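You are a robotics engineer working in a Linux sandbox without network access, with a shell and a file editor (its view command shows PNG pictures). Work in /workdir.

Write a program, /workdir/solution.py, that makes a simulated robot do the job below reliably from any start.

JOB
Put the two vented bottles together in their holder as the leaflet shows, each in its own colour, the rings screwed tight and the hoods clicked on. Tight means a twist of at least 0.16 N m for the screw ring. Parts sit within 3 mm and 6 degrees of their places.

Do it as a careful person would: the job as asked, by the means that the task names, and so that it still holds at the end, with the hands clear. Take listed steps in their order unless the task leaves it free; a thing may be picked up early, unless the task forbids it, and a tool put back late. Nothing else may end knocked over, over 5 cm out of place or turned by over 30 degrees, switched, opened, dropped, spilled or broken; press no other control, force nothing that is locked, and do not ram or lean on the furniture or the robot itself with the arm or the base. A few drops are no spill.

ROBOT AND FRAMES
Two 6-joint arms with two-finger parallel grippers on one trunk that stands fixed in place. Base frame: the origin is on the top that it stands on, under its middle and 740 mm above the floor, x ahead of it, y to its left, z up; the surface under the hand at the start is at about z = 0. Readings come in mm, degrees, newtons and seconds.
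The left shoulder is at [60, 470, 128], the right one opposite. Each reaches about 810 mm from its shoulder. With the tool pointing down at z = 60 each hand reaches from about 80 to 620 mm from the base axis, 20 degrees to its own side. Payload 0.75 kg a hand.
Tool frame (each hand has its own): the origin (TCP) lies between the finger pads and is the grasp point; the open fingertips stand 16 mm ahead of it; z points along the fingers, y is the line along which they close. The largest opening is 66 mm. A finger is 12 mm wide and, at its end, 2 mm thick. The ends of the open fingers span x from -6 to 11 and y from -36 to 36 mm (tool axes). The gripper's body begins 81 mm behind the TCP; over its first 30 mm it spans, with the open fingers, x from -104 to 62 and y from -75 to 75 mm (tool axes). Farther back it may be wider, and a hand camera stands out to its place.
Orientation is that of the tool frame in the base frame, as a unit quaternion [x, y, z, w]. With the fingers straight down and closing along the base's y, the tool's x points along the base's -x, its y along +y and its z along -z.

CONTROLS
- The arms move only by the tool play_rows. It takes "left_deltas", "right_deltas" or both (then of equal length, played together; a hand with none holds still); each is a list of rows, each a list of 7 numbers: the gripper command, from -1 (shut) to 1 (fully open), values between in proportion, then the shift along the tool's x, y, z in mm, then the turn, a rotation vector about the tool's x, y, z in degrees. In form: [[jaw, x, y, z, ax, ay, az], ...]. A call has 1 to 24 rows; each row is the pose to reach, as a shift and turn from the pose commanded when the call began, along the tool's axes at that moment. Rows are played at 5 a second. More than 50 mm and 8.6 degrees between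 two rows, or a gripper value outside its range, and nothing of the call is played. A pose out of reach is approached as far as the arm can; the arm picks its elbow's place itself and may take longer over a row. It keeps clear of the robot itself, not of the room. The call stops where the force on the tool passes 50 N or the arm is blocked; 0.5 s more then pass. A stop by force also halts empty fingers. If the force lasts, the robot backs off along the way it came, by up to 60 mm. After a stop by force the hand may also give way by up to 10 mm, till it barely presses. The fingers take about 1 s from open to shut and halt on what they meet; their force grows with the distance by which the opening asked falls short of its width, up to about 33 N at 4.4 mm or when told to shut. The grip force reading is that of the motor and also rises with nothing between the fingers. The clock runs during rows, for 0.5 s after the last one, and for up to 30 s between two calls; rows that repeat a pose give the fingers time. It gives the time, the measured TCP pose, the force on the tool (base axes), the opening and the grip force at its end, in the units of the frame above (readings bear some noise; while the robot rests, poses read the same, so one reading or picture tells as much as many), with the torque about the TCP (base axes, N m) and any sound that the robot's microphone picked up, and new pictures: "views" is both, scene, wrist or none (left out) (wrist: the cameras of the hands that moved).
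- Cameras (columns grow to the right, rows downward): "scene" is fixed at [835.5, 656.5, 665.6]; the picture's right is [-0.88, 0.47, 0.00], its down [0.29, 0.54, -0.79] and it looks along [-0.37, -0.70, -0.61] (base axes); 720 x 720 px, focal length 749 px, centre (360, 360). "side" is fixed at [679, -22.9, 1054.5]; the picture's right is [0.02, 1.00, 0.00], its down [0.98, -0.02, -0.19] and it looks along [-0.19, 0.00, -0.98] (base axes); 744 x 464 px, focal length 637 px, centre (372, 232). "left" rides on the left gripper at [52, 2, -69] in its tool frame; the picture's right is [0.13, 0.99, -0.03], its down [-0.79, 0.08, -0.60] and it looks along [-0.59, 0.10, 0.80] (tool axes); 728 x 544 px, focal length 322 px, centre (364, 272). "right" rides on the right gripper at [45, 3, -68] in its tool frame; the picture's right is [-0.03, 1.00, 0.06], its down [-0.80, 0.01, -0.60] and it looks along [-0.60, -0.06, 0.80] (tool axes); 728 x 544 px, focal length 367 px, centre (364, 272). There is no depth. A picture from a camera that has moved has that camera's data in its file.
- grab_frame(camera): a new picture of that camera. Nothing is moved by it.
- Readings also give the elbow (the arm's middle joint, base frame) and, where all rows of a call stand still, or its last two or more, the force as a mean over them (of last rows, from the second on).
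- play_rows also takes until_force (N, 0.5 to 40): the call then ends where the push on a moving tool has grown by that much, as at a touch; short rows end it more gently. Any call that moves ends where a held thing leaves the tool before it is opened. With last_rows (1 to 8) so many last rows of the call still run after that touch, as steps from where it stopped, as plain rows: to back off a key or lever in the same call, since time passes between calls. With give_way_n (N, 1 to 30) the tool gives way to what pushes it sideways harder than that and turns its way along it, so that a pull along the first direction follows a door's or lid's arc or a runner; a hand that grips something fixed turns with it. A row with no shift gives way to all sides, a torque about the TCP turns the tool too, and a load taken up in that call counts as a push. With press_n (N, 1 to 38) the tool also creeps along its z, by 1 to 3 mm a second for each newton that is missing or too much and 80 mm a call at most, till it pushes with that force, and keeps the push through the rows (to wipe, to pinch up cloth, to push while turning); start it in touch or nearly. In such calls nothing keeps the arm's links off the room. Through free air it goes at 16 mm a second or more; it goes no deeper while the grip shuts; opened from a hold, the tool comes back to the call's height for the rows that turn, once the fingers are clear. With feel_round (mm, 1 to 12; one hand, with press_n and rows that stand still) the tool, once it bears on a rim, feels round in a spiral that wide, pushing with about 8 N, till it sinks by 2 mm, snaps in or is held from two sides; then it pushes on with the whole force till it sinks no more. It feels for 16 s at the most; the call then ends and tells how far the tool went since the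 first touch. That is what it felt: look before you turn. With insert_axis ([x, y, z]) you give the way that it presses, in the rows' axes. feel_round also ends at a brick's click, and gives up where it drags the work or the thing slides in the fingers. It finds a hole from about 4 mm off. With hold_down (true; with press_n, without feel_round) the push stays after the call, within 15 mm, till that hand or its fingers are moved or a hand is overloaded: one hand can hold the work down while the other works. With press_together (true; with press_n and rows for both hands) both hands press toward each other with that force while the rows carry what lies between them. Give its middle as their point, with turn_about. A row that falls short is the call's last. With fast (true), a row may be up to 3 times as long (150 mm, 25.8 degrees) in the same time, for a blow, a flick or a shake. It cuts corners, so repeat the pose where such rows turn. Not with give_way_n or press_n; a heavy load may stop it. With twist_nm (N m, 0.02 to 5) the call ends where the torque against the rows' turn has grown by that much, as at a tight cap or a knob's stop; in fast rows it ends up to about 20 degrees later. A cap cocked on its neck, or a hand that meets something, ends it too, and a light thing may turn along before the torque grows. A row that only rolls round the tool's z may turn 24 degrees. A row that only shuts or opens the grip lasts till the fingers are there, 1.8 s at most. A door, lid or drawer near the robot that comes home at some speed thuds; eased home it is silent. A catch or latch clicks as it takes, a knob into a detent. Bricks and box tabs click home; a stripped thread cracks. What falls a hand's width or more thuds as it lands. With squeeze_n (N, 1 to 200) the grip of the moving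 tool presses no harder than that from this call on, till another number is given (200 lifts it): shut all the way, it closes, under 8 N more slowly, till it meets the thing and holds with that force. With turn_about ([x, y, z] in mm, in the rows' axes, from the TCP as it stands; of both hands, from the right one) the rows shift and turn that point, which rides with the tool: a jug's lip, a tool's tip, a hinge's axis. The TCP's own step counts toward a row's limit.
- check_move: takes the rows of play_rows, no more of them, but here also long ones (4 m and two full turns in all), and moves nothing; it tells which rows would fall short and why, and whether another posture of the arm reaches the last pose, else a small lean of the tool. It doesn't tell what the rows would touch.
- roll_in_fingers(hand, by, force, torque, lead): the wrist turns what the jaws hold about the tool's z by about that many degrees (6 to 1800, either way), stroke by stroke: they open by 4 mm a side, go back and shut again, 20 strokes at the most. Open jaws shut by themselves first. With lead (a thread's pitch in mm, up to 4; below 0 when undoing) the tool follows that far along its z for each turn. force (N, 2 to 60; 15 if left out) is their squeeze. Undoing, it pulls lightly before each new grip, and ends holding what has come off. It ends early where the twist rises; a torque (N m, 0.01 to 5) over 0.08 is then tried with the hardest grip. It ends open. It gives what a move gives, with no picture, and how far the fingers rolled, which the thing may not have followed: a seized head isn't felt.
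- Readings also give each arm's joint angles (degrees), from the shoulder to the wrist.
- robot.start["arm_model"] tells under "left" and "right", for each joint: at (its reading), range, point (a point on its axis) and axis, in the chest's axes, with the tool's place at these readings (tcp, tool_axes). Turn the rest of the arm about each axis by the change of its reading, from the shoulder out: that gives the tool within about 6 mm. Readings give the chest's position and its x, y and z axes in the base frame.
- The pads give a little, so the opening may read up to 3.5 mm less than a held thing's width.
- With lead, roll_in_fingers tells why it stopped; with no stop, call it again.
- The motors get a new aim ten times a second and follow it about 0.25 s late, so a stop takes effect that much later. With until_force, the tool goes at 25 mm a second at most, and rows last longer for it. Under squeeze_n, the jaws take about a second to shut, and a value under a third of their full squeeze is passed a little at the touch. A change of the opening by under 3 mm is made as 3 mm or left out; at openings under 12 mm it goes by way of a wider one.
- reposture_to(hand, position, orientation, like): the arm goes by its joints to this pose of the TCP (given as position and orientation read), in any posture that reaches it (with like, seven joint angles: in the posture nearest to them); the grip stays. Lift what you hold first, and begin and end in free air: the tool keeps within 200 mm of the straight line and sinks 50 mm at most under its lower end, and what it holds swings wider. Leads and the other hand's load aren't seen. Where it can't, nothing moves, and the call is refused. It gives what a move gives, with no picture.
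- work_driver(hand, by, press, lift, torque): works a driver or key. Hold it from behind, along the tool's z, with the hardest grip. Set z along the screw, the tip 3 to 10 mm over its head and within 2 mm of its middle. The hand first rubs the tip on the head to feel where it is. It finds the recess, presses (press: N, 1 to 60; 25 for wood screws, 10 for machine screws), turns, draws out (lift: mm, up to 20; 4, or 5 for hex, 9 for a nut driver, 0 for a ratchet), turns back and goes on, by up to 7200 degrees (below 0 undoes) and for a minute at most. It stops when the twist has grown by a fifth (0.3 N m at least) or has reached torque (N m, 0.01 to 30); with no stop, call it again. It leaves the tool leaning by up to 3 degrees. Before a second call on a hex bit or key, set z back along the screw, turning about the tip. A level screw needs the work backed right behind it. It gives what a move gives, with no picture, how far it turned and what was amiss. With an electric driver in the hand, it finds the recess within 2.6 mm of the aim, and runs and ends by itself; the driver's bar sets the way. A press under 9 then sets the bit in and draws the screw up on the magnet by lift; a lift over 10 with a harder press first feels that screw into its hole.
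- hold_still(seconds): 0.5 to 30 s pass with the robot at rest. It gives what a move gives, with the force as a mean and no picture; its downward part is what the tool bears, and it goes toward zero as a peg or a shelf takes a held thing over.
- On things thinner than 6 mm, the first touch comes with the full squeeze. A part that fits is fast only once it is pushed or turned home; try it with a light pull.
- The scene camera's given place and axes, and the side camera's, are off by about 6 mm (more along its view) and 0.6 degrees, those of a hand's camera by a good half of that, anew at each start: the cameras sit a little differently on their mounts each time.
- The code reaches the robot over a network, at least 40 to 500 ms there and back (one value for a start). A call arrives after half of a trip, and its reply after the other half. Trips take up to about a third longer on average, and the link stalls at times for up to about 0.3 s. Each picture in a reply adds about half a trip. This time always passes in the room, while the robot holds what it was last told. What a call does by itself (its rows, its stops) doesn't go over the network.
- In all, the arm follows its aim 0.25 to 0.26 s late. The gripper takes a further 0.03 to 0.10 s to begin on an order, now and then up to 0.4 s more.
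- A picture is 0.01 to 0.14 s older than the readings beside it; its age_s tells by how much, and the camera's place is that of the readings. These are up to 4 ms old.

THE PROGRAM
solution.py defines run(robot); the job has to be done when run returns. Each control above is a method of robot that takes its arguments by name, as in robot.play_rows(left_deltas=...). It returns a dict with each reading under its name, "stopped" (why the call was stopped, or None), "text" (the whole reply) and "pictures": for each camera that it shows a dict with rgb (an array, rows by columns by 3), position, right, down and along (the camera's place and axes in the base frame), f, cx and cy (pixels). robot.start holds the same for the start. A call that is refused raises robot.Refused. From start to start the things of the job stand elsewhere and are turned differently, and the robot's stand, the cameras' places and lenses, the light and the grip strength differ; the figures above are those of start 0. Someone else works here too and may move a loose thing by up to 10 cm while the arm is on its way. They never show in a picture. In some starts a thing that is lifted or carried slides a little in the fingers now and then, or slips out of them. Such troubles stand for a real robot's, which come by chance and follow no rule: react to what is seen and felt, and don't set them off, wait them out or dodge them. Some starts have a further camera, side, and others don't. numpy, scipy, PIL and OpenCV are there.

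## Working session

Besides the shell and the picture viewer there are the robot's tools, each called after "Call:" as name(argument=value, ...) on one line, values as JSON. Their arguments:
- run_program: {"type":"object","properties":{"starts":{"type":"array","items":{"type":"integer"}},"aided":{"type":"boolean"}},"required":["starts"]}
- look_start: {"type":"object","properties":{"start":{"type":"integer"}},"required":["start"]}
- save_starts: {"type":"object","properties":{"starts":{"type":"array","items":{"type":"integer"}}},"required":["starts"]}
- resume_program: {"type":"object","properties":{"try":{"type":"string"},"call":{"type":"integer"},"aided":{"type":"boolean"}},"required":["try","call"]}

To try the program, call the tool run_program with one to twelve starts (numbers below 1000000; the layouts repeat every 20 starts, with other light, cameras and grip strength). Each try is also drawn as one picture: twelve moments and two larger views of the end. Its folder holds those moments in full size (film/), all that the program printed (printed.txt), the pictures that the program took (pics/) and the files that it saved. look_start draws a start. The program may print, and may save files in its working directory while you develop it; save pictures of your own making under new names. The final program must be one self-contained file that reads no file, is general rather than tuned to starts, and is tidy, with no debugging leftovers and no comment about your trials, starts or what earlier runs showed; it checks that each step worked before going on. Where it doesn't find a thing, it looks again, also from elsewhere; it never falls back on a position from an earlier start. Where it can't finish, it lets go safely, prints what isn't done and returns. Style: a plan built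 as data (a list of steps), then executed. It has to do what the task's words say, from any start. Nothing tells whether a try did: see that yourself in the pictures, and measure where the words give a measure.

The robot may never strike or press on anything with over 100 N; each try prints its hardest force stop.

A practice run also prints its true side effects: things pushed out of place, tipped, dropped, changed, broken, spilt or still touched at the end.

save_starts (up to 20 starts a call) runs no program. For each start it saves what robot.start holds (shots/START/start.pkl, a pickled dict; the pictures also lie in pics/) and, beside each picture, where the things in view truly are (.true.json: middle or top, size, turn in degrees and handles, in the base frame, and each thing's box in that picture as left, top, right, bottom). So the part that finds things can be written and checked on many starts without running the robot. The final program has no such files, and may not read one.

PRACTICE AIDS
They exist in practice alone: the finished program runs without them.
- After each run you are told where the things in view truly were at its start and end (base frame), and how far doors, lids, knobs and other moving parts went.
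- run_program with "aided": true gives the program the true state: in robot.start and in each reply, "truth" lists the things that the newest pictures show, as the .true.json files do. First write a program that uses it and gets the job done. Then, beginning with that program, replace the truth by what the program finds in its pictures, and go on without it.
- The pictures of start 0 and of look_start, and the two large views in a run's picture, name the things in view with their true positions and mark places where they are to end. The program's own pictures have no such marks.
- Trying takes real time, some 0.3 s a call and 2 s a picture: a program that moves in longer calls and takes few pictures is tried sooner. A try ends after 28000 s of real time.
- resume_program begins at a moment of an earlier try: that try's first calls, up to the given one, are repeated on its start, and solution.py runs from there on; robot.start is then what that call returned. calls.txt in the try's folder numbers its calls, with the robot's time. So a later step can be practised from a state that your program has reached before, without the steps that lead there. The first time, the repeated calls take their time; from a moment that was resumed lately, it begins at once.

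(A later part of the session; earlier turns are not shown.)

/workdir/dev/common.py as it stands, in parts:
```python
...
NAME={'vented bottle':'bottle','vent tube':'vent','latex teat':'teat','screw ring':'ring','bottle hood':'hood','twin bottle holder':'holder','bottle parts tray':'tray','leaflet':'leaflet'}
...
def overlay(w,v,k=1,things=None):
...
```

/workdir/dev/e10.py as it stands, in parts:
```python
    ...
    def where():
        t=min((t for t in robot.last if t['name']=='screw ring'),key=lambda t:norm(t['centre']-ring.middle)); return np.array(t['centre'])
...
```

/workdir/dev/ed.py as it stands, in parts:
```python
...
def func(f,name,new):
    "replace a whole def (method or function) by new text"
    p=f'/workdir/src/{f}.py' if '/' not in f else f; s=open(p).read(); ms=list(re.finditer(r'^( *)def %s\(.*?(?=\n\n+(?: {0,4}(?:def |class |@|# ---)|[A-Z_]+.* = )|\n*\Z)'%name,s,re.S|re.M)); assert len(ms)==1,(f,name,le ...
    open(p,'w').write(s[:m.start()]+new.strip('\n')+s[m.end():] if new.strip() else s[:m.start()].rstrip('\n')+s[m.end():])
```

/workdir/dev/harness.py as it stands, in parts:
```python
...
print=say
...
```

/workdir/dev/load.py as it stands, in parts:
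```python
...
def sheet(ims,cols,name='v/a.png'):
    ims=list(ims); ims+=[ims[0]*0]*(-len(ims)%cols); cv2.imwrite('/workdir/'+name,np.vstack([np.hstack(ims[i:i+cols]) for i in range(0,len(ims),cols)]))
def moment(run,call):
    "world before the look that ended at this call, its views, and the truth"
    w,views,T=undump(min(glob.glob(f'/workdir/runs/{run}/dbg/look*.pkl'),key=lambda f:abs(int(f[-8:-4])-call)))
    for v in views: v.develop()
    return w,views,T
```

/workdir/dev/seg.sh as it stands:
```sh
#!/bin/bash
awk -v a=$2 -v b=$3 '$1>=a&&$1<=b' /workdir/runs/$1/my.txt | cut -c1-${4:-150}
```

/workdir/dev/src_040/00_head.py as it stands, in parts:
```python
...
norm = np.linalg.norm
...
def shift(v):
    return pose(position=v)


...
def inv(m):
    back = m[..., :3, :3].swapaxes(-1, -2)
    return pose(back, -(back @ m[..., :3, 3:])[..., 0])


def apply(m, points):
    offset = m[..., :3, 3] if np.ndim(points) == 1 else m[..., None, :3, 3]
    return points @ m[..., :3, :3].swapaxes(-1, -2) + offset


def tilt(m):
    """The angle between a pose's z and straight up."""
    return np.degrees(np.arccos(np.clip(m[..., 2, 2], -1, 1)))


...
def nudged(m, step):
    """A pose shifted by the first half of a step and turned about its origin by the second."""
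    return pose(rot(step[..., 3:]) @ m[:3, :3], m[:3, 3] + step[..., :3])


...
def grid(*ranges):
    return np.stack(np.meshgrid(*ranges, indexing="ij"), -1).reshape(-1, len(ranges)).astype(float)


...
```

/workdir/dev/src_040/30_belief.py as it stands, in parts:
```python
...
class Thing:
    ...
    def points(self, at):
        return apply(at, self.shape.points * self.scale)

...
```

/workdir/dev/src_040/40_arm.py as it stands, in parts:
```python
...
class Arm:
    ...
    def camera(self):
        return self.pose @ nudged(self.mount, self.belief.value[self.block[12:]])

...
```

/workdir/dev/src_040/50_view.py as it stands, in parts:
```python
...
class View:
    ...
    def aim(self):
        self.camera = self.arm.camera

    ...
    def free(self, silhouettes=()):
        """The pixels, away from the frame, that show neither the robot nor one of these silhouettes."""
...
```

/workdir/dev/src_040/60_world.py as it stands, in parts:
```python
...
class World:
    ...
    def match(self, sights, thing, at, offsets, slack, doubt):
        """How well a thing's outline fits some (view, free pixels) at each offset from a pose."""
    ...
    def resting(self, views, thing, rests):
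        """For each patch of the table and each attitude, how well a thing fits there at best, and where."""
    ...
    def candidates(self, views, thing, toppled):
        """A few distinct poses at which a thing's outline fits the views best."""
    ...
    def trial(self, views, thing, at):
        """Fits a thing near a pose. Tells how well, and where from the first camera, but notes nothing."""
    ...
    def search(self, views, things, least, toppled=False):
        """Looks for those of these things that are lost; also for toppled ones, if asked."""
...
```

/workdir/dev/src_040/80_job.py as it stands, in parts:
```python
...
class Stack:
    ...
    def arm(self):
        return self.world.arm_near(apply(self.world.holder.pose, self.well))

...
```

```bash
cd /workdir; cat src/20_shapes.py src/70_planner.py src/90_plan.py; cat dev/q12.py; cat dev/load.py
```

```text
# ---------------------------------------------------------------- shapes

CIRCLE = apply(spin(Z, np.arange(0.1, 360, 7.5)), X)


class Piece:
    """A convex solid: a profile of (radius, height) turned about z, and pulled apart by a stretch.

    A bore (radius, floor) hollows it from above. A backdrop never hides another piece.
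    """

    def __init__(self, *profile, tint=None, stretch=(0, 0), place=np.eye(4), bore=None, backdrop=False):
        self.tint, self.stretch, self.bore, self.backdrop = tint, stretch, bore, backdrop
        self.into = inv(place)
        self.points = apply(place, np.concatenate(
            [CIRCLE * radius + np.sign(CIRCLE) * (*stretch, 0) + Z * height for radius, height in profile]))
        corners = np.array([(0, profile[0][1]), *profile, (0, profile[-1][1])], float)
        self.normals = unit(np.diff(corners, axis=0)[:, ::-1] * (1, -1))
        self.offsets = (self.normals * corners[:-1]).sum(1)

    def distance(self, points):
        local = apply(self.into, points)
        radius, height = norm(np.maximum(abs(local[:, :2]) - self.stretch, 0), axis=1), local[:, 2]
        distance = (self.normals @ [radius, height] - self.offsets[:, None]).max(0)
        if self.bore:
            distance = np.maximum(distance, np.minimum(self.bore[0] - radius, height - self.bore[1]))
        return distance


class Border:
    """A circle (radius, height) where a tint begins, on a face with the given outward direction."""

    def __init__(self, at, toward, outward, tint=None, centre=(0, 0, 0)):
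        self.tint = tint
        self.points = CIRCLE * at[0] + Z * at[1] + centre
        self.toward = CIRCLE * toward[0] + Z * toward[1]
        self.outward = CIRCLE * outward[0] + Z * outward[1]


class Shape:
    """A kind of thing at its nominal size, with the tilts at which it can rest on a table."""

    def __init__(self, name, pieces, borders=(), rests=(0,), scales=True):
        self.name, self.pieces, self.borders, self.rests, self.scales = name, pieces, borders, rests, scales
        self.points = np.concatenate([piece.points for piece in pieces])
        self.height = self.points[:, 2].max()
        self.middle = Z * self.height / 2
        self.extent = norm(self.points - self.middle, axis=1).max()
        self.radius = norm(self.points[:, :2], axis=1).max()
        self.round = not any(any(piece.stretch) for piece in pieces)

    def resting(self, rest, scale):
        """Its pose when it rests at a tilt on z = 0, with its middle over the origin."""
        lying = spin(Y, rest) @ shift(-self.middle * scale)
        return shift(-Z * apply(lying, self.points * scale)[:, 2].min()) @ lying

    def attitudes(self, rests, scale):
        """Its resting poses, turned in all the ways that can be told apart."""
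        for rest in rests:
            yaws = np.arange(0, 360, 15 if rest % 180 else 360) if self.round else np.arange(50, 131, 4)
            yield from spin(Z, yaws) @ self.resting(rest, scale)


TRAY_FLOOR, TRAY_RIM, PLATE = 3.5, 11.0, 6.0
WELL_OFFSET, WELL_FLOOR, WELL_WALL = 57.0, 8.0, 29.2
SOCKET = (0, 50, 0)
LEAFLET_FACE = shift((0, -96, 5)) @ spin(X, 60) @ shift(Y * 155)

BOTTLE = Shape("bottle", [Piece((24, 0), (26.7, 3), (26.7, 75), (21.2, 86), bore=(18, 2), tint="clear"),
                          Piece((21.2, 86), (21.2, 99), bore=(18, 2), tint="clear")],
               [Border((27, 64.5), (0, 1), (1, 0)), Border((27, 76), (0, -1), (1, 0))], rests=(0, 90, 180))
VENT = Shape("vent", [Piece((3, 0), (3.85, 2), (3.85, 66)), Piece((15.8, 66), (16.7, 67.2), (17.1, 72)),
                      Piece((20.9, 72), (20.9, 74.4)), Piece((12, 74.4), (11.3, 83.8), (9.8, 85.8))],
             rests=(0, 76, 86, 134, 180))
TEAT = Shape("teat", [Piece((21, 0), (21, 2.5)), Piece((16.6, 2.5), (16.6, 11), (13.8, 15.7), (6.1, 23)),
                      Piece((6.1, 23), (6.1, 35), (4.2, 38.5), (0.5, 40))], rests=(0, 113))
RING = Shape("ring", [Piece((26.2, 0), (26.3, 15.5), (22.4, 21), bore=(17, -99))],
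             [Border((17.2, 21), (1, 0), (0, 1)), Border((23, 0), (1, 0), (0, -1))], rests=(0, 90, 180))
HOOD = Shape("hood", [Piece((25.4, 0), (24.9, 10), (24.3, 17), (23.2, 23), (21.6, 28), (19, 33.3),
                            (15.3, 37.1), (7, 39.6), (0.5, 40))], rests=(0, 100, 140, 180))
HOLDER = Shape("holder", [Piece((3, 0), (3, PLATE), stretch=(102, 45), backdrop=True)]
               + [Piece((30.6, PLATE), (30.6, 32), place=shift(X * x), bore=(27.6, WELL_FLOOR), tint="clear")
                  for x in (-WELL_OFFSET, WELL_OFFSET)])
TRAY = Shape("tray", [Piece((12, 0), (14, TRAY_RIM), stretch=(126, 86), bore=(11, TRAY_FLOOR), backdrop=True),
                      Piece((7, 3), (7, 49), place=shift(SOCKET), tint="clear")])
LEAFLET = Shape("leaflet", [Piece((1, 0), (1, 2), stretch=(209, 95), backdrop=True),
                            Piece((1, -2), (1, 0), stretch=(209, 142), place=LEAFLET_FACE, backdrop=True)],
                scales=False)

OPEN, TIP = 66.0, 16.4  # the widest opening, and the z of the fingertips
PINCH = np.array([4.0, 0, 10])  # the point between the pads with which things are taken
# Cuts through a finger: z, least x, greatest x, thickness.
FINGER = np.array([(TIP, -1.3, 8.6, 2), (-42, -11, 23.5, 15), (-58, -14, 38, 36), (-81, -14, 44, 42)])
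# Balls that cover the gripper's body, the box on its back and the wrist: x, y, z, radius.
PALM = np.array([*((x, y, -102, 23) for x in (-10, 15, 40) for y in (-54, -27, 0, 27, 54)),
                 (-55, 0, -125, 30), (-85, 0, -115, 36), (0, 0, -145, 38), (0, 0, -190, 38)], float)
# The same for the links, from their far ends. They are wide at the elbow.
FOREARM = np.array([(x, y * ramp(x, -100, -270), 0, 32) for x in range(-300, 0, 30) for y in (-26, 0, 26)])
UPPER_ARM = grid(range(-180, 1, 30), (-26, 0, 26), [0], [32])


def finger_cuts(opening, sign, z):
    """For each z, six points round one finger, in the tool frame."""
    low, high, thick = (np.interp(-z, -FINGER[:, 0], column) for column in FINGER.T[1:])
    return np.stack([np.c_[x, sign * (opening / 2 + y), z]
                     for x in (low, (low + high) / 2, high) for y in (0 * thick, thick)], 1)


# ---------------------------------------------------------------- moving about

STANDOFF = 65.0  # how far back along the fingers an approach begins
# Where the left hand looks round from: x, y, z, heading, lean and roll. The right one mirrors them.
LOOKOUTS = ((350, 310, 290, 0, -10, 0), (400, 290, 260, 0, 0, 40), (440, 200, 260, 0, 0, 85),
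            (520, 170, 250, -33, 25, 102), (600, 300, 250, -17, 35, 148), (500, 400, 220, 90, 15, 205),
            (430, 290, 270, 0, 0, 165), (400, 330, 250, 0, 0, 85))


def lookout(arm, index):
    x, y, z, toward, lean, roll = LOOKOUTS[index]
    return arm.chain.solve(pointing((x, y * arm.sign, z), toward * arm.sign, lean, roll * arm.sign))


def approach(tools, grip):
    """The tool poses and openings on the way to a grip."""
    stops = (0, grip.opening), (STANDOFF / 2, grip.opening), (STANDOFF, OPEN)
    return [(tools @ shift(-Z * back), opening) for back, opening in stops]


def cheapest(costs, what):
    if not np.isfinite(np.min(costs)):
        raise Trouble(f"no posture to {what}")
    return np.unravel_index(np.argmin(costs), np.shape(costs))


class Planner:
    """Chooses postures and ways that keep the arms clear of everything that is known."""

    DRIFT = (0.03, 0.03, 0.04, 0.08, 0.08, 0.08, 0.3, 0.3, 0.3)  # what a journey adds to an arm's errors

    def __init__(self, world):
        self.world = world

    def clearances(self, arm, angles, opening, ignore=()):
        """For each obstacle and each posture, how near the arm and its load come."""
        world, other = self.world, self.world.other(arm)
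        centres, radii = arm.body(angles, opening)
        if arm.held and arm.held not in ignore:
            load = arm.held.points(arm.tool_at(angles) @ arm.held.local)[:, ::5]
            centres, radii = np.concatenate([centres, load], 1), np.pad(radii, (0, load.shape[1]))
        ground = np.where(radii > 0, 1, 3)  # the fingers may come nearer to what things stand on
        rooms = [(centres[..., 2] - world.table.height - radii) * ground]
        rooms += [(thing.distance(centres) - radii) * (ground if thing.shape in (TRAY, HOLDER) else 1)
                  for thing in world.things if thing.known and thing not in (arm.held, *ignore)]
        if other not in ignore:
            balls, sizes = other.body(other.angles, OPEN)
            apart, nearest = cKDTree(balls).query(centres)
            rooms.append(apart - sizes[nearest] - radii - 15)
        return np.min(rooms, -1)

    def elbow_room(self, arm, tools):
        """How near the arm comes to the leaflet at each tool pose, if that is at all near."""
        centres, radii = arm.body(arm.nearest(tools), OPEN)
        return (self.world.leaflet.distance(centres) - radii).min(-1).clip(max=12)

    def aloft(self, arm, tool):
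        """The posture for a tool pose in free air. It leans outward if that keeps the elbow off the leaflet."""
        outward = np.r_[0, 0, 0, unit(np.cross(tool[:3, 3] - arm.chain.shoulder, Z))]
        tools = nudged(tool, np.outer((0, 4, 8, 12, 16), outward))
        return arm.nearest(tools[self.elbow_room(arm, tools).argmax() if self.world.leaflet.known else 0])

    def awkwardness(self, arm, stops, ignore=()):
        """How awkward it is to pass some (tool poses, opening) in turn; infinite where it can't be done."""
        angles = np.array([arm.angles_for(tools) for tools, _ in stops])
        play = np.minimum(angles - arm.low, arm.high - angles).min(0)
        able = (play.min(-1) > 0.1) & (np.ptp(angles, axis=0).max(-1) < 50)
        cost = np.full(able.shape, np.inf)
        if able.any():
            angles = angles[:, able]
            room = np.min([self.clearances(arm, a, stop[1], ignore) for a, stop in zip(angles, stops)], 0)
            cost[able] = (np.where(room > 2, 150 / room.clip(2, 30) - 5, np.inf).sum(0)
                          + (100 / play[able] + 100 * ramp(play[able], 10, 4)).sum(1)
                          + 0.3 * (180 - tilt(stops[0][0][able])) + 0.02 * abs(angles[0, :, 3::2]).sum(1))
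        return cost

    def handling(self, arm, tools, grip, lift, ignore):
        """How awkward it is to take or leave something at these tool poses."""
        width = grip.width * self.world.scale
        closing = [(tools, opening) for opening in np.arange(width, grip.opening - 4, 8)]
        return self.awkwardness(arm, [*approach(tools, grip), *closing, (shift(Z * lift) @ tools, width)], ignore)

    def sliding(self, arm, grasps, grip, goal):
        """How awkward it is to slide the holder to a pose, with the tool at these poses on it."""
        world = self.world
        ignore, load = [*world.arms, world.holder], [part for part in world.parts if part.parent is not world.table]
        return (self.awkwardness(arm, approach(world.holder.pose @ grasps, grip), ignore)
                + self.awkwardness(arm, approach(goal @ grasps, grip), ignore + load))

    def travel(self, arm, goal):
        """Goes to a posture: straight up as little as it takes, across by the joints and straight down."""
        ways = []
        for heights in sorted(itertools.product((0, 50, 110, 180), repeat=2), key=sum):
            up, down = (arm.rise(angles, height) for angles, height in zip((arm.angles, goal), heights))
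            path = np.r_[up, arm.route(up[-1], down[-1]), down[-2::-1]]
            room = self.clearances(arm, path, arm.reading("width")).min(0)
            gone = np.r_[0, np.cumsum(norm(np.diff(arm.tool_at(path)[:, :3, 3], axis=0), axis=1))]
            need = np.minimum(room[0] + 0.15 * (gone - 30).clip(0), room[-1] + 0.15 * (gone[-1] - gone - 30).clip(0))
            if room.min() > min(room[0], room[-1], 6) - 2 and smooth(path):
                ways.append(((np.minimum(need, 25) - room).max(), path[1:]))
                if ways[-1][0] < 2:
                    break
        if not ways:
            raise Trouble(f"no clear way for the {arm.side} arm")
        arm.follow(min(ways, key=lambda way: way[0])[1])
        self.world.belief.loosen(arm.block[:9], self.DRIFT)

    def park(self, arm):
        """Takes an arm to where it is out of the way and sees the holder."""
        if abs(arm.angles - lookout(arm, -1)).max() > 3:
            self.travel(arm, lookout(arm, -1))
        if not arm.aim_known:
            arm.jump(lookout(arm, -1))

    def circle(self, arm, point, rolls=(-110, 0, 110)):
        """Looks down at a point from several sides. Returns the views."""
        self.park(self.world.other(arm))
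        aside, lean, roll = grid((-40, 0, 40), (0, 15, 30, 45, 60), np.arange(-160, 161, 20)).T
        tools = pointing(point, bearing(point - arm.chain.shoulder) + aside, lean, roll + aside) @ shift((30, 0, -230))
        cost, views = self.awkwardness(arm, [(tools, OPEN)]), []
        for wanted in rolls if np.isfinite(cost.min()) else ():
            self.travel(arm, arm.angles_for(tools[np.argmin(cost + 0.3 * abs(roll - wanted))]))
            if not arm.held:
                arm.open()
            views += self.world.look(arm)
        return views


# ---------------------------------------------------------------- the plan

@dataclass
class Step:
    """What is to be done, how it is done, and how to tell that it is."""

    text: str
    act: Callable
    done: Callable
    tries: int = 8


def plan(job):
    """The steps, in the leaflet's order."""

    def seated(side, shape):
        return job.stacks[side].has(shape)

    def tight(side):
        return job.stacks[side].tight

    def clicked(side):
        return job.stacks[side].clicked

    steps = [Step("find the parts and read the leaflet", job.survey, lambda: job.stacks, tries=2),
             Step("bring the holder within reach", partial(job.slide, homeward=False), job.within_reach)]
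    for shape, side in itertools.product(SEATS, ("right", "left")):
        steps.append(Step(f"fit the {side} {shape.name}", partial(job.fit, side, shape), partial(seated, side, shape)))
        if shape is RING:
            steps.append(Step(f"screw the {side} ring tight", partial(job.tighten, side), partial(tight, side)))
        if shape is HOOD:
            steps.append(Step(f"click the {side} hood on", partial(job.click, side), partial(clicked, side)))
    return steps + [Step("slide the holder back", partial(job.slide, homeward=True), job.at_home),
                    Step("check the bottles with the hands clear", job.inspect, lambda: job.inspected)]


def attempt(robot, act):
    """Does something. Returns the trouble that it ran into, if any."""
    try:
        act()
    except (Trouble, robot.Refused) as trouble:
        print("Trouble:", trouble)
        return trouble


def execute(robot, job, steps):
    """Always goes on with the first step that isn't done, as long as it has tries left."""
    while (step := next((step for step in steps if not step.done()), None)) and step.tries:
        step.tries -= 1
        if trouble := attempt(robot, step.act):
            for _ in range(3):
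                if not attempt(robot, job.recover):
                    break
        if isinstance(trouble, Stuck):
            break
    if step:
        attempt(robot, job.withdraw)
        print("Not done:", "; ".join(step.text for step in steps if not (job.stacks and step.done())))
    else:
        print("Both bottles are put together in the holder.")


def run(robot):
    job = Job(robot)
    execute(robot, job, plan(job))
"replay 041_start153's search with the model of 042_start153"
from load import *
import json,re
class Rob:
    def grab_frame(s,camera):
        j=json.load(open(s.f+'.json')); j['rgb']=cv2.imread(s.f+'.png')[...,::-1].copy(); return {'pictures':{camera:j}}
def state(names):
    c=int(re.search(r'(\d+) == fit the left teat',open('../runs/042_start153/my.txt').read()).group(1))
    r=Rob(); job=undump('../runs/042_start153/dbg/job%04d.pkl'%c,r); w=job.world; x=job.stacks['left'].parts[TEAT]
    w.lose(x,shift((440,90,150))); w.holder.shake(4); views=[]
    for n in names:
        r.f='../runs/041_start153/pics/'+n; a=w.left if 'left' in n else w.right; o=w.other(a); o.angles=lookout(o,-1); a.reply=dict(a.reply); a.reply[a.side+'_width']=66
        views+=w.look(a)
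    return job,w,x,views
if __name__=='__main__':
    job,w,x,views=state(sys.argv[1:]); print(w.holder.middle,w.holder.evidence)
    for toppled in (False,True):
        t0=time.time()
        for at in w.candidates(views,x,toppled):
            m,sa=w.trial(views,x,at); p=views[0].camera@sa; print(toppled,apply(at,x.shape.middle).round(),tilt(at).round(),'%.2f'%m,apply(p,x.shape.middle).round(),tilt(p).round())
        print(time.time()-t0)
    ims=[]
    for v in views:
        u,_=v.project(w.holder.middle+(60,81,12)); f=lambda im:cv2.resize(cv2.getRectSubPix(im,(110,110),tuple(map(float,u))),None,fx=3,fy=3)
        ims+=[f(v.rgb.clip(0,255).astype(np.uint8)[...,::-1].copy()),f(cv2.cvtColor(v.tints['latex'],cv2.COLOR_GRAY2BGR))]
    sheet(ims[::2]+ims[1::2],len(views))
import glob,os
os.environ['OPENBLAS_NUM_THREADS']='1'
for f in sorted(glob.glob('/workdir/src/*.py'))+['/workdir/dev/common.py']: exec(compile(open(f).read(),f,'exec'))
def sheet(ims,cols,name='v/a.png'):
    ims=list(ims); ims+=[ims[0]*0]*(-len(ims)%cols); cv2.imwrite('/workdir/'+name,np.vstack([np.hstack(ims[i:i+cols]) for i in range(0,len(ims),cols)]))
def moment(run,call):
    "world before the look that ended at this call, its views, and the truth"
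    w,views,T=undump(min(glob.glob(f'/workdir/runs/{run}/dbg/look*.pkl'),key=lambda f:abs(int(f[-8:-4])-call)))
    for v in views: v.develop()
    return w,views,T
```

```bash
cd /workdir/dev; python3 q12.py 301_left 305_left 308_left
```

```text
[394.4 -16.4  14.0] Evidence(shown=0.9305555555555556, found=np.float64(0.8412726129310001), clear=np.float64(0.20821608501185426))
False [447.0  61.0  18.0] 0.0 0.40 [447.0  61.0  17.0] 1.0
False [720.0 -80.0  18.0] 0.0 0.00 [715.0 -79.0  17.0] 0.0
False [ 648.0 -248.0   18.0] 0.0 0.00 [ 647.0 -244.0   18.0] 0.0
False [708.0 -50.0  18.0] 0.0 0.11 [712.0 -48.0  18.0] 1.0
False [440.0  90.0 170.0] 0.0 0.03 [440.0  90.0 170.0] 0.0
0.758521318435669
True [456.0  58.0  10.0] 113.0 0.44 [457.0  58.0  10.0] 117.0
True [447.0  61.0  18.0] 0.0 0.40 [447.0  61.0  17.0] 1.0
True [444.0  55.0  10.0] 113.0 0.34 [443.0  55.0   9.0] 115.0
True [447.0  67.0  10.0] 113.0 0.28 [445.0  67.0  11.0] 114.0
True [440.0  90.0 170.0] 0.0 0.03 [440.0  90.0 170.0] 0.0
6.0306408405303955
```

View /workdir/v/a.png

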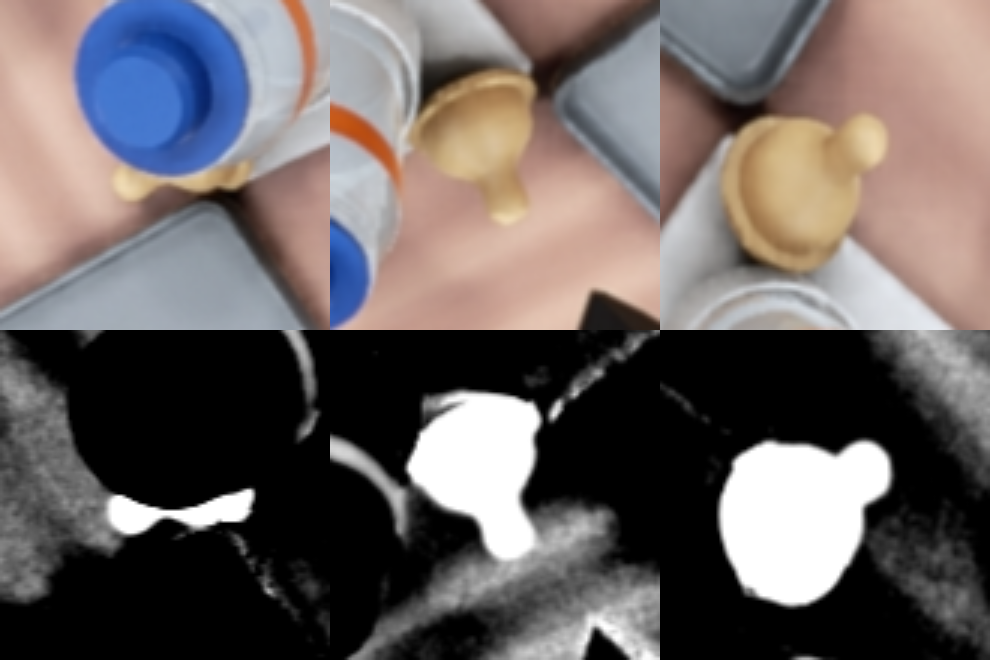

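```bash
cd /workdir; cat dev/ed.py; cat dev/common.py; cat dev/e13.py; ls runs/042_start2009/dbg | head -80 | tr '\n' ' '; dev/seg.sh 042_start2009 140 200 170
```

```text
import re
def sub(f,a,b,n=1):
    p=f'/workdir/src/{f}.py' if '/' not in f else f; s=open(p).read(); assert s.count(a)>=1,(f,a); assert n!=1 or s.count(a)==1,(f,a,'many'); open(p,'w').write(s.replace(a,b))
def func(f,name,new):
    "replace a whole def (method or function) by new text"
    p=f'/workdir/src/{f}.py' if '/' not in f else f; s=open(p).read(); ms=list(re.finditer(r'^( *)def %s\(.*?(?=\n\n+(?: {0,4}(?:def |class |@|# ---)|[A-Z_]+.* = )|\n*\Z)'%name,s,re.S|re.M)); assert len(ms)==1,(f,name,len(ms)); m=ms[0]
    open(p,'w').write(s[:m.start()]+new.strip('\n')+s[m.end():] if new.strip() else s[:m.start()].rstrip('\n')+s[m.end():])
import time,pickle,os,re,traceback,warnings,glob,sys
warnings.simplefilter('ignore',DeprecationWarning)
np.set_printoptions(precision=1,suppress=True,linewidth=220,floatmode='fixed')
NAME={'vented bottle':'bottle','vent tube':'vent','latex teat':'teat','screw ring':'ring','bottle hood':'hood','twin bottle holder':'holder','bottle parts tray':'tray','leaflet':'leaflet'}
class Pk(pickle.Pickler):
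    def persistent_id(s,o):
        if type(o).__name__=='Spy': return 'robot'
        if isinstance(o,type) and globals().get(o.__name__) is o: return o.__name__
        if isinstance(o,Shape): return o.name.upper()
def dump(o,f):
    with open(f,'wb') as h: Pk(h).dump(o)
def undump(f,robot=None):
    u=pickle.Unpickler(open(f,'rb'))
    class U(pickle.Unpickler):
        def persistent_load(s,p): return robot if p=='robot' else globals()[p]
    return U(open(f,'rb')).load()
def overlay(w,v,k=1,things=None):
    v.aim(); im=cv2.resize(np.ascontiguousarray(v.rgb.clip(0,255).astype(np.uint8)[...,::-1]),None,fx=k,fy=k,interpolation=cv2.INTER_CUBIC if k>1 else cv2.INTER_AREA)
    S=[s for t in w.in_sight for s in v.silhouettes(t,t.pose)]; free=v.free()
    cs,_=cv2.findContours(cv2.resize(free.astype(np.uint8),None,fx=k,fy=k),cv2.RETR_LIST,cv2.CHAIN_APPROX_SIMPLE); cv2.drawContours(im,cs,-1,(255,0,255),1)
    for o in [o for t in things or w.in_sight for o,_ in v.outlines(t,t.pose,S).values()]+[v.fingertips()]:
        if len(o.points)<2: continue
        m,q=v.measure(o,3)
        for p,a,b in zip(v.project(o.points)[0],m,q):
            if v.shows(p,free) or o.tint=="dark": cv2.circle(im,((p+.5)*k-.5).round().astype(int).tolist(),0 if k<.7 else 1,(0,255,0) if abs(a)<1.5 and b>.5 else (0,0,255),-1)
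    return im
def v3(v): return ','.join('%.1f'%x for x in v)
def true_of(T,x):
    c=[t for t in T if NAME.get(t['name'])==x.shape.name]
    return min(c,key=lambda t:norm(t['centre']-x.middle)) if c else None
LOST=[]
def experiment(robot):
    job=load_job(robot); steps=plan(job)
    def logged(text,act):
        dump(job,'dbg/job%04d.pkl'%robot.n); say('==',text,'t=%.0f wall=%.0f'%(robot.t,time.time()-robot.t0))
        if time.time()-robot.t0>3300: raise SystemError('too long')
        try: act()
        except Trouble as t:
            LOST.append('not to be found' in str(t))
            if sum(LOST)>1: raise SystemError(str(t))
            raise
    for s in steps: s.act=partial(logged,s.text,s.act)
    execute(robot,job,steps)

RNG=np.random.default_rng(ST); DROPS=set() if ST<1000 else {ST%10,(ST+3)%10,(ST+7)%10}; CARRY=[0]; DONE=set()
@wrap(Arm,'follow')
def _(old,a,path,free=True):
    p=a.held
    if p and id(p) not in DONE and norm(a.tool_at(path[-1])[:2,3]-a.pose[:2,3])>60:
        DONE.add(id(p)); CARRY[0]+=1
        if CARRY[0]-1 in DROPS:
            k=int(RNG.uniform(.05,.8)*len(path))+1; old(a,path[:k],False); w=a.reading('width'); say('DROP',p,p.middle.round())
            a.open(min(66,w+10)); a.play([a.aim]*3); a.opening=0; a.play([a.aim]*8)
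            say('DROPPED',[(t['centre'],t['tilt']) for t in SPY.last if NAME.get(t['name'])==p.shape.name]); a.aim_known=False
            raise Trouble('the held thing left the tool')
    old(a,path,free)
job0000.pkl job0052.pkl job0070.pkl job0074.pkl job0106.pkl job0140.pkl job0160.pkl job0268.pkl look0034.jpg look0034.pkl look0037.jpg look0037.pkl look0040.jpg look0040.pkl look0043.jpg look0043.pkl look0046.jpg look0046.pkl look0049.jpg look0049.pkl look0052.jpg look0052.pkl look0056.jpg look0056.pkl look0058.jpg look0058.pkl look0070.jpg look0070.pkl look0073.jpg look0073.pkl look0076.jpg look0076.pkl look0078.jpg look0078.pkl look0082.jpg look0082.pkl look0087.jpg look0087.pkl look0094.jpg look0094.pkl look0099.jpg look0099.pkl look0104.jpg look0104.pkl look0106.jpg look0106.pkl look0109.jpg look0109.pkl look0111.jpg look0111.pkl look0116.jpg look0116.pkl look0121.jpg look0121.pkl look0128.jpg look0128.pkl look0134.jpg look0134.pkl look0138.jpg look0138.pkl look0140.jpg look0140.pkl look0143.jpg look0143.pkl look0145.jpg look0145.pkl look0152.jpg look0152.pkl look0164.jpg look0164.pkl look0167.jpg look0167.pkl look0170.jpg look0170.pkl look0174.jpg look0174.pkl look0177.jpg look0177.pkl look0180.jpg look0180.pkl 140   look r bot 2.0/0.95 [1.4,-2.1,3.2 t1/0] bot 1.0/0.92 [1.1,-1.1,2.8 t1/0] hol 1.2/0.87 [0.9,-0.7,4.5 t0/0]
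140   fits orange bottle 0.8,-0.7,0.0 t0.6 2.0/0.95
140 == fit the right vent t=360 wall=722
143   look r ven 1.0/0.96 [-0.6,-2.5,2.9 t0/0] tra 0.7/0.80 [-1.1,-4.5,3.8 t0/0] tea 1.0/0.98 [-0.3,-2.9,3.8 t0/0]
145   look r ven 1.0/0.98 [-0.5,-2.6,2.8 t0/0] tra 0.6/0.83 [-1.0,-4.4,3.7 t0/0] tea 0.6/0.98 [-0.2,-2.8,3.8 t0/0]
149   settle 2 0.6,1.0,0.7 -> -0.7,-0.0,0.5,-0.1,0.0
150   shut r 23.5 lean 10 [ 21 -59  79  -2  59   7]
152   look r ven 0.8/0.59 [-1.7,-2.6,2.5 t0/0] tra 0.5/0.60 [-1.0,-4.3,3.7 t0/0] tea 1.0/1.00 [-0.2,-2.8,3.7 t0/0]
153 DROP blue vent [ 512.0 -270.0  119.0]
156 DROPPED [([515.0, -268.0, 36.0], 36), ([397.0, 243.0, 42.0], 0)]
156 Trouble: the held thing left the tool
160 == fit the right vent t=402 wall=761
164   look r tra 0.6/0.84 [-1.1,-4.4,3.7 t0/0] tea 1.0/0.99 [-0.3,-2.9,3.7 t0/0] rin 1.0/0.97 [-0.6,-3.7,2.4 t1/0]
167   look r tra 0.8/0.90 [-1.2,-4.5,3.6 t0/0] tea 1.0/0.99 [-0.3,-2.9,3.7 t0/0] rin 1.0/0.98 [-0.6,-3.7,2.4 t1/0]
170   look r tea 1.0/1.00 [-0.3,-2.7,3.7 t0/0] tra 0.8/0.80 [-1.1,-4.3,3.6 t0/0] rin 1.0/0.97 [-0.5,-3.5,2.4 t1/0]
170     trial blue vent 0.40 [ 519.0 -290.0   -2.0] t0 3
170     trial blue vent 0.40 [ 519.0 -290.0   -2.0] t0 3
174   look r tra 0.6/0.83 [-1.1,-4.3,3.6 t0/0] tea 1.0/0.99 [-0.3,-2.7,3.7 t0/0] rin 1.0/0.96 [-0.6,-3.6,2.4 t1/0]
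177   look r tra 0.7/0.83 [-1.1,-4.3,3.6 t0/0] tea 1.0/0.98 [-0.3,-2.7,3.7 t0/0] rin 1.0/0.97 [-0.6,-3.6,2.4 t1/0]
180   look r tea 1.0/0.99 [-0.3,-2.7,3.7 t0/0] tra 0.9/0.75 [-1.2,-4.3,3.6 t0/0] rin 1.0/0.97 [-0.6,-3.6,2.4 t1/0]
180     trial blue vent 0.39 [ 521.0 -294.0   -4.0] t4 3
180     trial blue vent 0.39 [ 521.0 -294.0   -4.0] t4 3
184   look r lea 0.2/1.00 [0.8,-0.3,2.7 t0/0] bot 0.7/0.99 [1.4,-1.4,2.6 t0/0] hol 0.4/0.98 [1.0,-0.9,4.4 t0/0]
187   look r lea 0.3/0.99 [0.8,-0.3,2.7 t0/0] bot 1.0/0.95 [1.3,-1.3,2.6 t0/0] tea 1.0/0.85 [-0.3,-2.7,3.7 t0/0]
190   look r lea 0.2/0.96 [0.8,-0.3,2.7 t0/0] bot 0.4/0.99 [1.3,-1.4,2.7 t0/0] tea 0.6/0.99 [-0.4,-2.8,3.7 t0/0]
193   look r hoo 1.0/0.80 [-1.9,-3.4,3.4 t1/0] tra 1.0/0.76 [-1.4,-4.4,3.6 t0/0] rin 1.0/0.83 [-0.8,-3.7,2.4 t1/0]
196   look r hoo 0.6/0.82 [-1.8,-3.3,3.4 t1/0] tra 0.6/0.94 [-1.4,-4.3,3.6 t0/0] rin 1.0/0.96 [-0.8,-3.6,2.4 t1/0]
199   look r tra 0.3/0.97 [-1.4,-4.3,3.6 t0/0]
199     trial blue vent 0.40 [ 518.0 -298.0    2.0] t1 3
199     trial blue vent 0.40 [ 518.0 -298.0    2.0] t1 3
199     trial blue vent 0.36 [ 541.0 -178.0   20.0] t90 3
```

```bash
cd /workdir; cat > dev/q13.py <<'E'
"offline search: RUN shape call call call"
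from load import *
def views_of(run,calls):
    w,vs,T=moment(run,calls[-1]); views=[]
    for c in calls[:-1]:
        w2,v2,_=moment(run,c)
        for v in v2: v.arm.belief=w.belief; views.append(v)
    return w,views+vs,T
if __name__=='__main__':
    run,shape=sys.argv[1:3]; w,views,T=views_of(run,[int(c) for c in sys.argv[3:]])
    x=[p for p in w.parts if p.shape.name==shape and not p.seen][0]
    for v in views: v.aim()
    print([(t['centre'],t['tilt']) for t in T if NAME.get(t['name'])==shape])
    for toppled in (True,):
        t0=time.time()
        for at in w.candidates(views,x,toppled):
            m,sa=w.trial(views,x,at); p=views[0].camera@sa; print(toppled,apply(at,x.shape.middle).round(),tilt(at).round(),'%.2f'%m,apply(p,x.shape.middle).round(),tilt(p).round())
        print(time.time()-t0)
    w.search(views,[x],0.55,True); print(x.seen,x.middle,tilt(x.pose))
    sheet([overlay(w,v,.7,[x]) for v in views],3)
E
cd dev; python3 q13.py 042_start2009 vent 164 167 170; cat ../src/50_view.py | sed -n 1,140p
```

```text
[([515.0, -268.0, 36.0], 36), ([397.0, 243.0, 42.0], 0)]
True [ 519.0 -290.0   45.0] 0.0 0.33 [ 518.0 -291.0   44.0] 2.0
True [ 522.0 -275.0   16.0] 76.0 0.30 [ 523.0 -275.0   17.0] 76.0
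True [ 519.0 -275.0   40.0] 134.0 0.19 [ 518.0 -274.0   40.0] 134.0
True [ 513.0 -260.0   16.0] 76.0 0.23 [ 511.0 -259.0   17.0] 79.0
True [ 513.0 -270.0  119.0] 0.0 0.00 [ 513.0 -270.0  119.0] 0.0
6.7902302742004395
False [ 513.5 -269.6  119.2] 0.019297709099097726
# ---------------------------------------------------------------- pictures

# For each colour: its hue, the half-width of its hues, and its least saturation.
HUES = {"blue": (222, 18, 0.4), "latex": (40, 16, 0.22), "teal": (170, 23, 0.22), "orange": (20, 14, 0.42)}
SIGHT = 520.0  # how far from a camera things are sought and judged
WAYS = apply(spin(Z, np.arange(0, 360, 22.5)), X)[:, :2].astype(np.float32)


def sample(image, pixels):
    """The image's values at pixels (..., 2), interpolated."""
    rows = pixels.reshape(-1, pixels.shape[-2], 2).astype(np.float32)
    values = cv2.remap(image, rows, None, cv2.INTER_LINEAR, borderMode=cv2.BORDER_REPLICATE)
    return values.reshape(pixels.shape[:-1] + image.shape[2:])


@dataclass
class Outline:
    """Points where a tint should end in a picture, with the outward direction in that picture."""

    tint: str
    points: np.ndarray
    normals: np.ndarray

    def only(self, keep):
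        return Outline(self.tint, self.points[keep], self.normals[keep])


class Silhouette:
    """The polygon that a convex solid fills in a picture."""

    def __init__(self, view, owner, points, tint, backdrop=False):
        self.view, self.owner, self.tint, self.backdrop = view, owner, tint, backdrop
        self.distance = norm(points.mean(0) - view.camera[:3, 3])
        pixels, _ = view.project(points)
        order = cv2.convexHull(pixels.astype(np.float32), returnPoints=False)[:, 0]
        order = np.r_[order, order[0]]
        self.corners, self.pixels = points[order], pixels[order]
        self.normals = unit(np.diff(self.pixels, axis=0)[:, ::-1] * (1, -1))
        self.offsets = (self.normals * self.pixels[:-1]).sum(1)
        self.low, self.high = self.pixels.min(0) - 4, self.pixels.max(0) + 4

    def covers(self, pixels, margin):
        return (pixels @ self.normals.T - self.offsets).max(1) < margin

    def outline(self):
        lengths = norm(np.diff(self.corners if self.backdrop else self.pixels, axis=0), axis=1)
        ends = np.r_[0, np.cumsum(lengths)]
        along = np.arange(0.01, ends[-1], max(4, ends[-1] / (200 if self.backdrop else 80)))
        side = np.searchsorted(ends, along) - 1
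        part = ((along - ends[side]) / lengths[side])[:, None]
        return Outline(self.tint, self.corners[side] * (1 - part) + self.corners[side + 1] * part,
                       self.normals[side])


class View:
    """A picture from a hand's camera, with the state of both arms when it was taken."""

    def __init__(self, arm, other):
        picture = arm.photograph()
        self.arm, self.other = copy.copy(arm), copy.copy(other)
        self.raw, self.focal = picture["rgb"], picture["f"]
        self.centre = np.array([picture["cx"], picture["cy"]]) - 0.5
        self.size = np.array(self.raw.shape[1::-1])
        self.develop()
        self.aim()

    def develop(self):
        """Balances the picture's white, and works out how well each pixel has each tint.

        Glare bleaches the colours and turns the warm ones yellow.
        """
        self.rgb = cv2.GaussianBlur(self.raw.astype(np.float32), (0, 0), 0.6) / self.arm.white
        hue, saturation, value = cv2.split(cv2.cvtColor(self.rgb / 255, cv2.COLOR_RGB2HSV))
        lit, warmth = ramp(value, 0.08, 0.16), (self.rgb[..., 0] - self.rgb[..., 2]) / (255 * value + 10)
        glare, bleach = (ramp(self.rgb[..., channel] * self.arm.white[channel], 228, 244) for channel in (0, 1))
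        tints = {name: lit * ramp(abs((hue - centre - 10 * glare + 180) % 360 - 180) - 10 * glare, width + 10, width)
                 * ramp(saturation, least - 0.12, least) for name, (centre, width, least) in HUES.items()}
        tints["latex"] = np.maximum(tints["latex"], glare * bleach * ramp(warmth, -0.1, 0.04))
        tints["pale"] = tints["clear"] = lit * ramp(warmth + 0.06 * bleach, 0.24, 0.14) * ramp(saturation, 0.5, 0.38)
        tints["dark"] = ramp(value, 0.45, 0.3)
        self.tints = {name: (255 * match).astype(np.uint8) for name, match in tints.items()}
        self.fringes = {}

    def aim(self):
        self.camera = self.arm.camera

    def project(self, points):
        local = (points - self.camera[:3, 3]) @ self.camera[:3, :3]
        depth = np.maximum(local[..., 2:], 3)
        return local[..., :2] / depth * self.focal + self.centre, depth[..., 0]

    def shows(self, pixels, free):
        column, row = np.moveaxis(np.clip(pixels, 0, self.size - 1).astype(int), -1, 0)
        return free[row, column]

    def tinted(self, pixels, tint):
        return sample(self.tints[tint], pixels) / 255

    def fringe(self, tint, slack):
        """For each outward direction and each cell of slack pixels, how well a tint ends near there."""
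        if (tint, slack) not in self.fringes:
            across, down = (cv2.Sobel(self.rgb, -1, *order, scale=0.25) for order in ((1, 0), (0, 1)))
            xx, xy, yy = (np.einsum("ijk,ijk->ij", a, b) for a, b in ((across, across), (across, down), (down, down)))
            layers, match, cell = [], self.tints[tint] / np.float32(255), np.ones((slack + 1, slack + 1), np.uint8)
            for x, y in WAYS:
                along = np.maximum(x * x * xx + 2 * x * y * xy + y * y * yy, 0)
                edge = ramp(np.sqrt(along) - np.sqrt(abs(xx + yy - along)), 3, 14)
                step = np.rint([2.2 * y, 2.2 * x]).astype(int)
                edge *= np.roll(match, step, (0, 1)) * (1 - 0.5 * np.roll(match, -2 * step, (0, 1)))
                layers.append(cv2.GaussianBlur(cv2.dilate(edge, cell)[::slack, ::slack], (3, 3), 0.7))
            if sum(fringe.size for fringe in self.fringes.values()) > 1e6:
                self.fringes.clear()
            self.fringes[tint, slack] = (255 * np.array(layers)).astype(np.uint8)
        return self.fringes[tint, slack]

    def busy(self, points, radius, tint, slack, free):
        """Whether a tint ends anywhere within a radius of each point."""
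        edges = cv2.blur(self.fringe(tint, slack).max(0) * free[::slack, ::slack], (9, 9)) > 38
        apart = cv2.distanceTransform((~edges).astype(np.uint8), cv2.DIST_L2, 3).clip(0, 1e4) * slack
        pixels, depth = self.project(points)
        nearest = np.clip(pixels, 0, self.size - 1)
        off = (sample(apart, nearest / slack) + norm(pixels - nearest, axis=1)) * depth / self.focal
        return (off < radius) & (depth > 20) & (norm(points - self.camera[:3, 3], axis=1) < SIGHT + radius / 2)

    def match(self, outline, points, slack, free):
        """How well an outline fits at each of many sets of points, and how much of it shows there."""
        pixels, _ = self.project(points)
        column, row = np.moveaxis(np.clip(pixels, 0, self.size - slack).round().astype(int), -1, 0)
        way = np.rint(bearing(outline.normals) / 22.5).astype(int) % 16
        shown = free[row, column]
        fringe = self.fringe(outline.tint, slack)[way, (row + slack // 2) // slack, (column + slack // 2) // slack]
        return (fringe * shown).mean(-1) / 255, shown.mean(-1)

    def silhouettes(self, thing, at):
        solids = [(piece, apply(at, piece.points * thing.scale)) for piece in thing.shape.pieces]
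        pixels, depth = self.project(np.concatenate([points for _, points in solids]))
        ahead = pixels[depth > 15]
        if len(ahead) < 0.7 * len(pixels) or (ahead.max(0) < 0).any() or (ahead.min(0) > self.size).any():
            return []
        return [Silhouette(self, thing, self.cropped(points), piece.tint or thing.tint, piece.backdrop)
```

View /workdir/v/a.png

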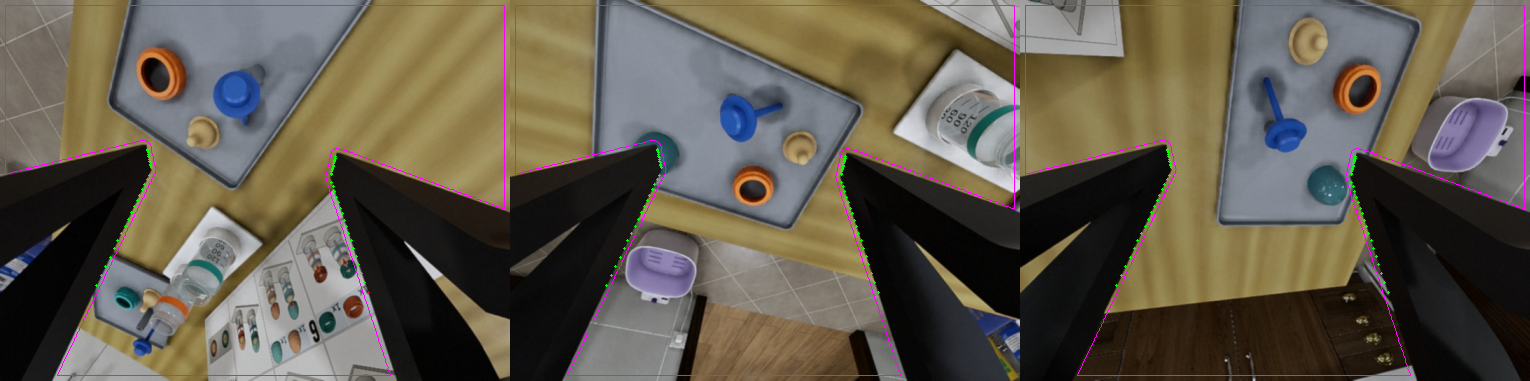

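```bash
cd /workdir; python3 - <<'E'
import sys; sys.path.insert(0,'dev')
from ed import *
func('60_world','leaning','''
    def leaning(self, views, thing, near):
        """For each lean, how well a part fits at best near a pose, and where."""
        offsets = grid(np.arange(-21, 22, 3), np.arange(-21, 22, 3), np.arange(-9, 19, 3))
        sights, middle = [(view, view.free()) for view in views], shift(thing.shape.middle * thing.scale)
        for lean in grid([0], [0], [0], *[np.arange(-42, 43, 14)] * 2, [0]):
            at = nudged(near @ middle, lean) @ inv(middle)
            merit = self.match(sights, thing, at, offsets, 2, len(views) ** 0.5 / 4)
            yield merit.max(), shift(offsets[merit.argmax()]) @ at
''')
func('60_world','candidates','''
    def candidates(self, views, thing, toppled):
        """A few distinct poses at which a thing's outline fits the views best, and the one where it last was."""

        def best():
            kept = []
            for merit, at in sorted(found, key=lambda entry: -entry[0]):
                if merit < 0.15 or len(kept) == 4:
                    break
                if all(norm(thing.points(at) - thing.points(rival), axis=1).mean() > 15 for rival in kept):
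                    kept.append(at)
            return kept + [thing.pose] if thing.parent else kept

        found = list(self.resting(views, thing, thing.shape.rests if toppled else (0,)))
        for near in best() if toppled and thing.shape.round else ():
            found += self.leaning(views, thing, near)
        return best()
''')
E
sed -n 215,245p src/60_world.py; cd dev; python3 q13.py 042_start2009 vent 164 167 170;  python3 q12.py 301_left 305_left 308_left
```

```text
    def leaning(self, views, thing, near):
        """For each lean, how well a part fits at best near a pose, and where."""
        offsets = grid(np.arange(-21, 22, 3), np.arange(-21, 22, 3), np.arange(-9, 19, 3))
        sights, middle = [(view, view.free()) for view in views], shift(thing.shape.middle * thing.scale)
        for lean in grid([0], [0], [0], *[np.arange(-42, 43, 14)] * 2, [0]):
            at = nudged(near @ middle, lean) @ inv(middle)
            merit = self.match(sights, thing, at, offsets, 2, len(views) ** 0.5 / 4)
            yield merit.max(), shift(offsets[merit.argmax()]) @ at

    def candidates(self, views, thing, toppled):
        """A few distinct poses at which a thing's outline fits the views best, and the one where it last was."""

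        def best():
            kept = []
            for merit, at in sorted(found, key=lambda entry: -entry[0]):
                if merit < 0.15 or len(kept) == 4:
                    break
                if all(norm(thing.points(at) - thing.points(rival), axis=1).mean() > 15 for rival in kept):
                    kept.append(at)
            return kept + [thing.pose] if thing.parent else kept

        found = list(self.resting(views, thing, thing.shape.rests if toppled else (0,)))
        for near in best() if toppled and thing.shape.round else ():
            found += self.leaning(views, thing, near)
        return best()

    def trial(self, views, thing, at):
        """Fits a thing near a pose. Tells how well, and where from the first camera, but notes nothing."""
        share = 0.8 if thing is self.holder and not self.leaflet.seen else 0.55  # their corners look alike
        saved, state, shape = copy.deepcopy(vars(self.belief)), dict(vars(thing)), thing.shape
        lean = 0.1 if not shape.round else 3 if tilt(at) < 1 else 8
[([515.0, -268.0, 36.0], 36), ([397.0, 243.0, 42.0], 0)]
True [ 516.0 -269.0   34.0] 38.0 0.97 [ 515.0 -272.0   38.0] 35.0
True [ 522.0 -281.0   36.0] 14.0 0.92 [ 516.0 -272.0   36.0] 33.0
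True [ 537.0 -296.0   36.0] 31.0 0.44 [ 538.0 -295.0   41.0] 37.0
True [ 510.0 -269.0   58.0] 116.0 0.34 [ 509.0 -270.0   58.0] 118.0
True [ 513.0 -270.0  119.0] 0.0 0.00 [ 513.0 -270.0  119.0] 0.0
11.859125852584839
True [ 514.2 -271.5   38.0] 35.87855452293896
[394.4 -16.4  14.0] Evidence(shown=0.9305555555555556, found=np.float64(0.8412726129310001), clear=np.float64(0.20821608501185426))
False [447.0  61.0  18.0] 0.0 0.40 [447.0  61.0  17.0] 1.0
False [720.0 -80.0  18.0] 0.0 0.00 [715.0 -79.0  17.0] 0.0
False [ 648.0 -248.0   18.0] 0.0 0.00 [ 647.0 -244.0   18.0] 0.0
False [708.0 -50.0  18.0] 0.0 0.11 [712.0 -48.0  18.0] 1.0
False [440.0  90.0 170.0] 0.0 0.03 [440.0  90.0 170.0] 0.0
0.848806619644165
True [453.0  64.0  27.0] 28.0 0.83 [455.0  63.0  25.0] 33.0
True [456.0  58.0  10.0] 113.0 0.44 [457.0  58.0  10.0] 117.0
True [444.0  55.0  10.0] 113.0 0.34 [443.0  55.0   9.0] 115.0
True [450.0  55.0   1.0] 135.0 0.48 [453.0  55.0  -3.0] 133.0
True [440.0  90.0 170.0] 0.0 0.03 [440.0  90.0 170.0] 0.0
10.010655164718628
```

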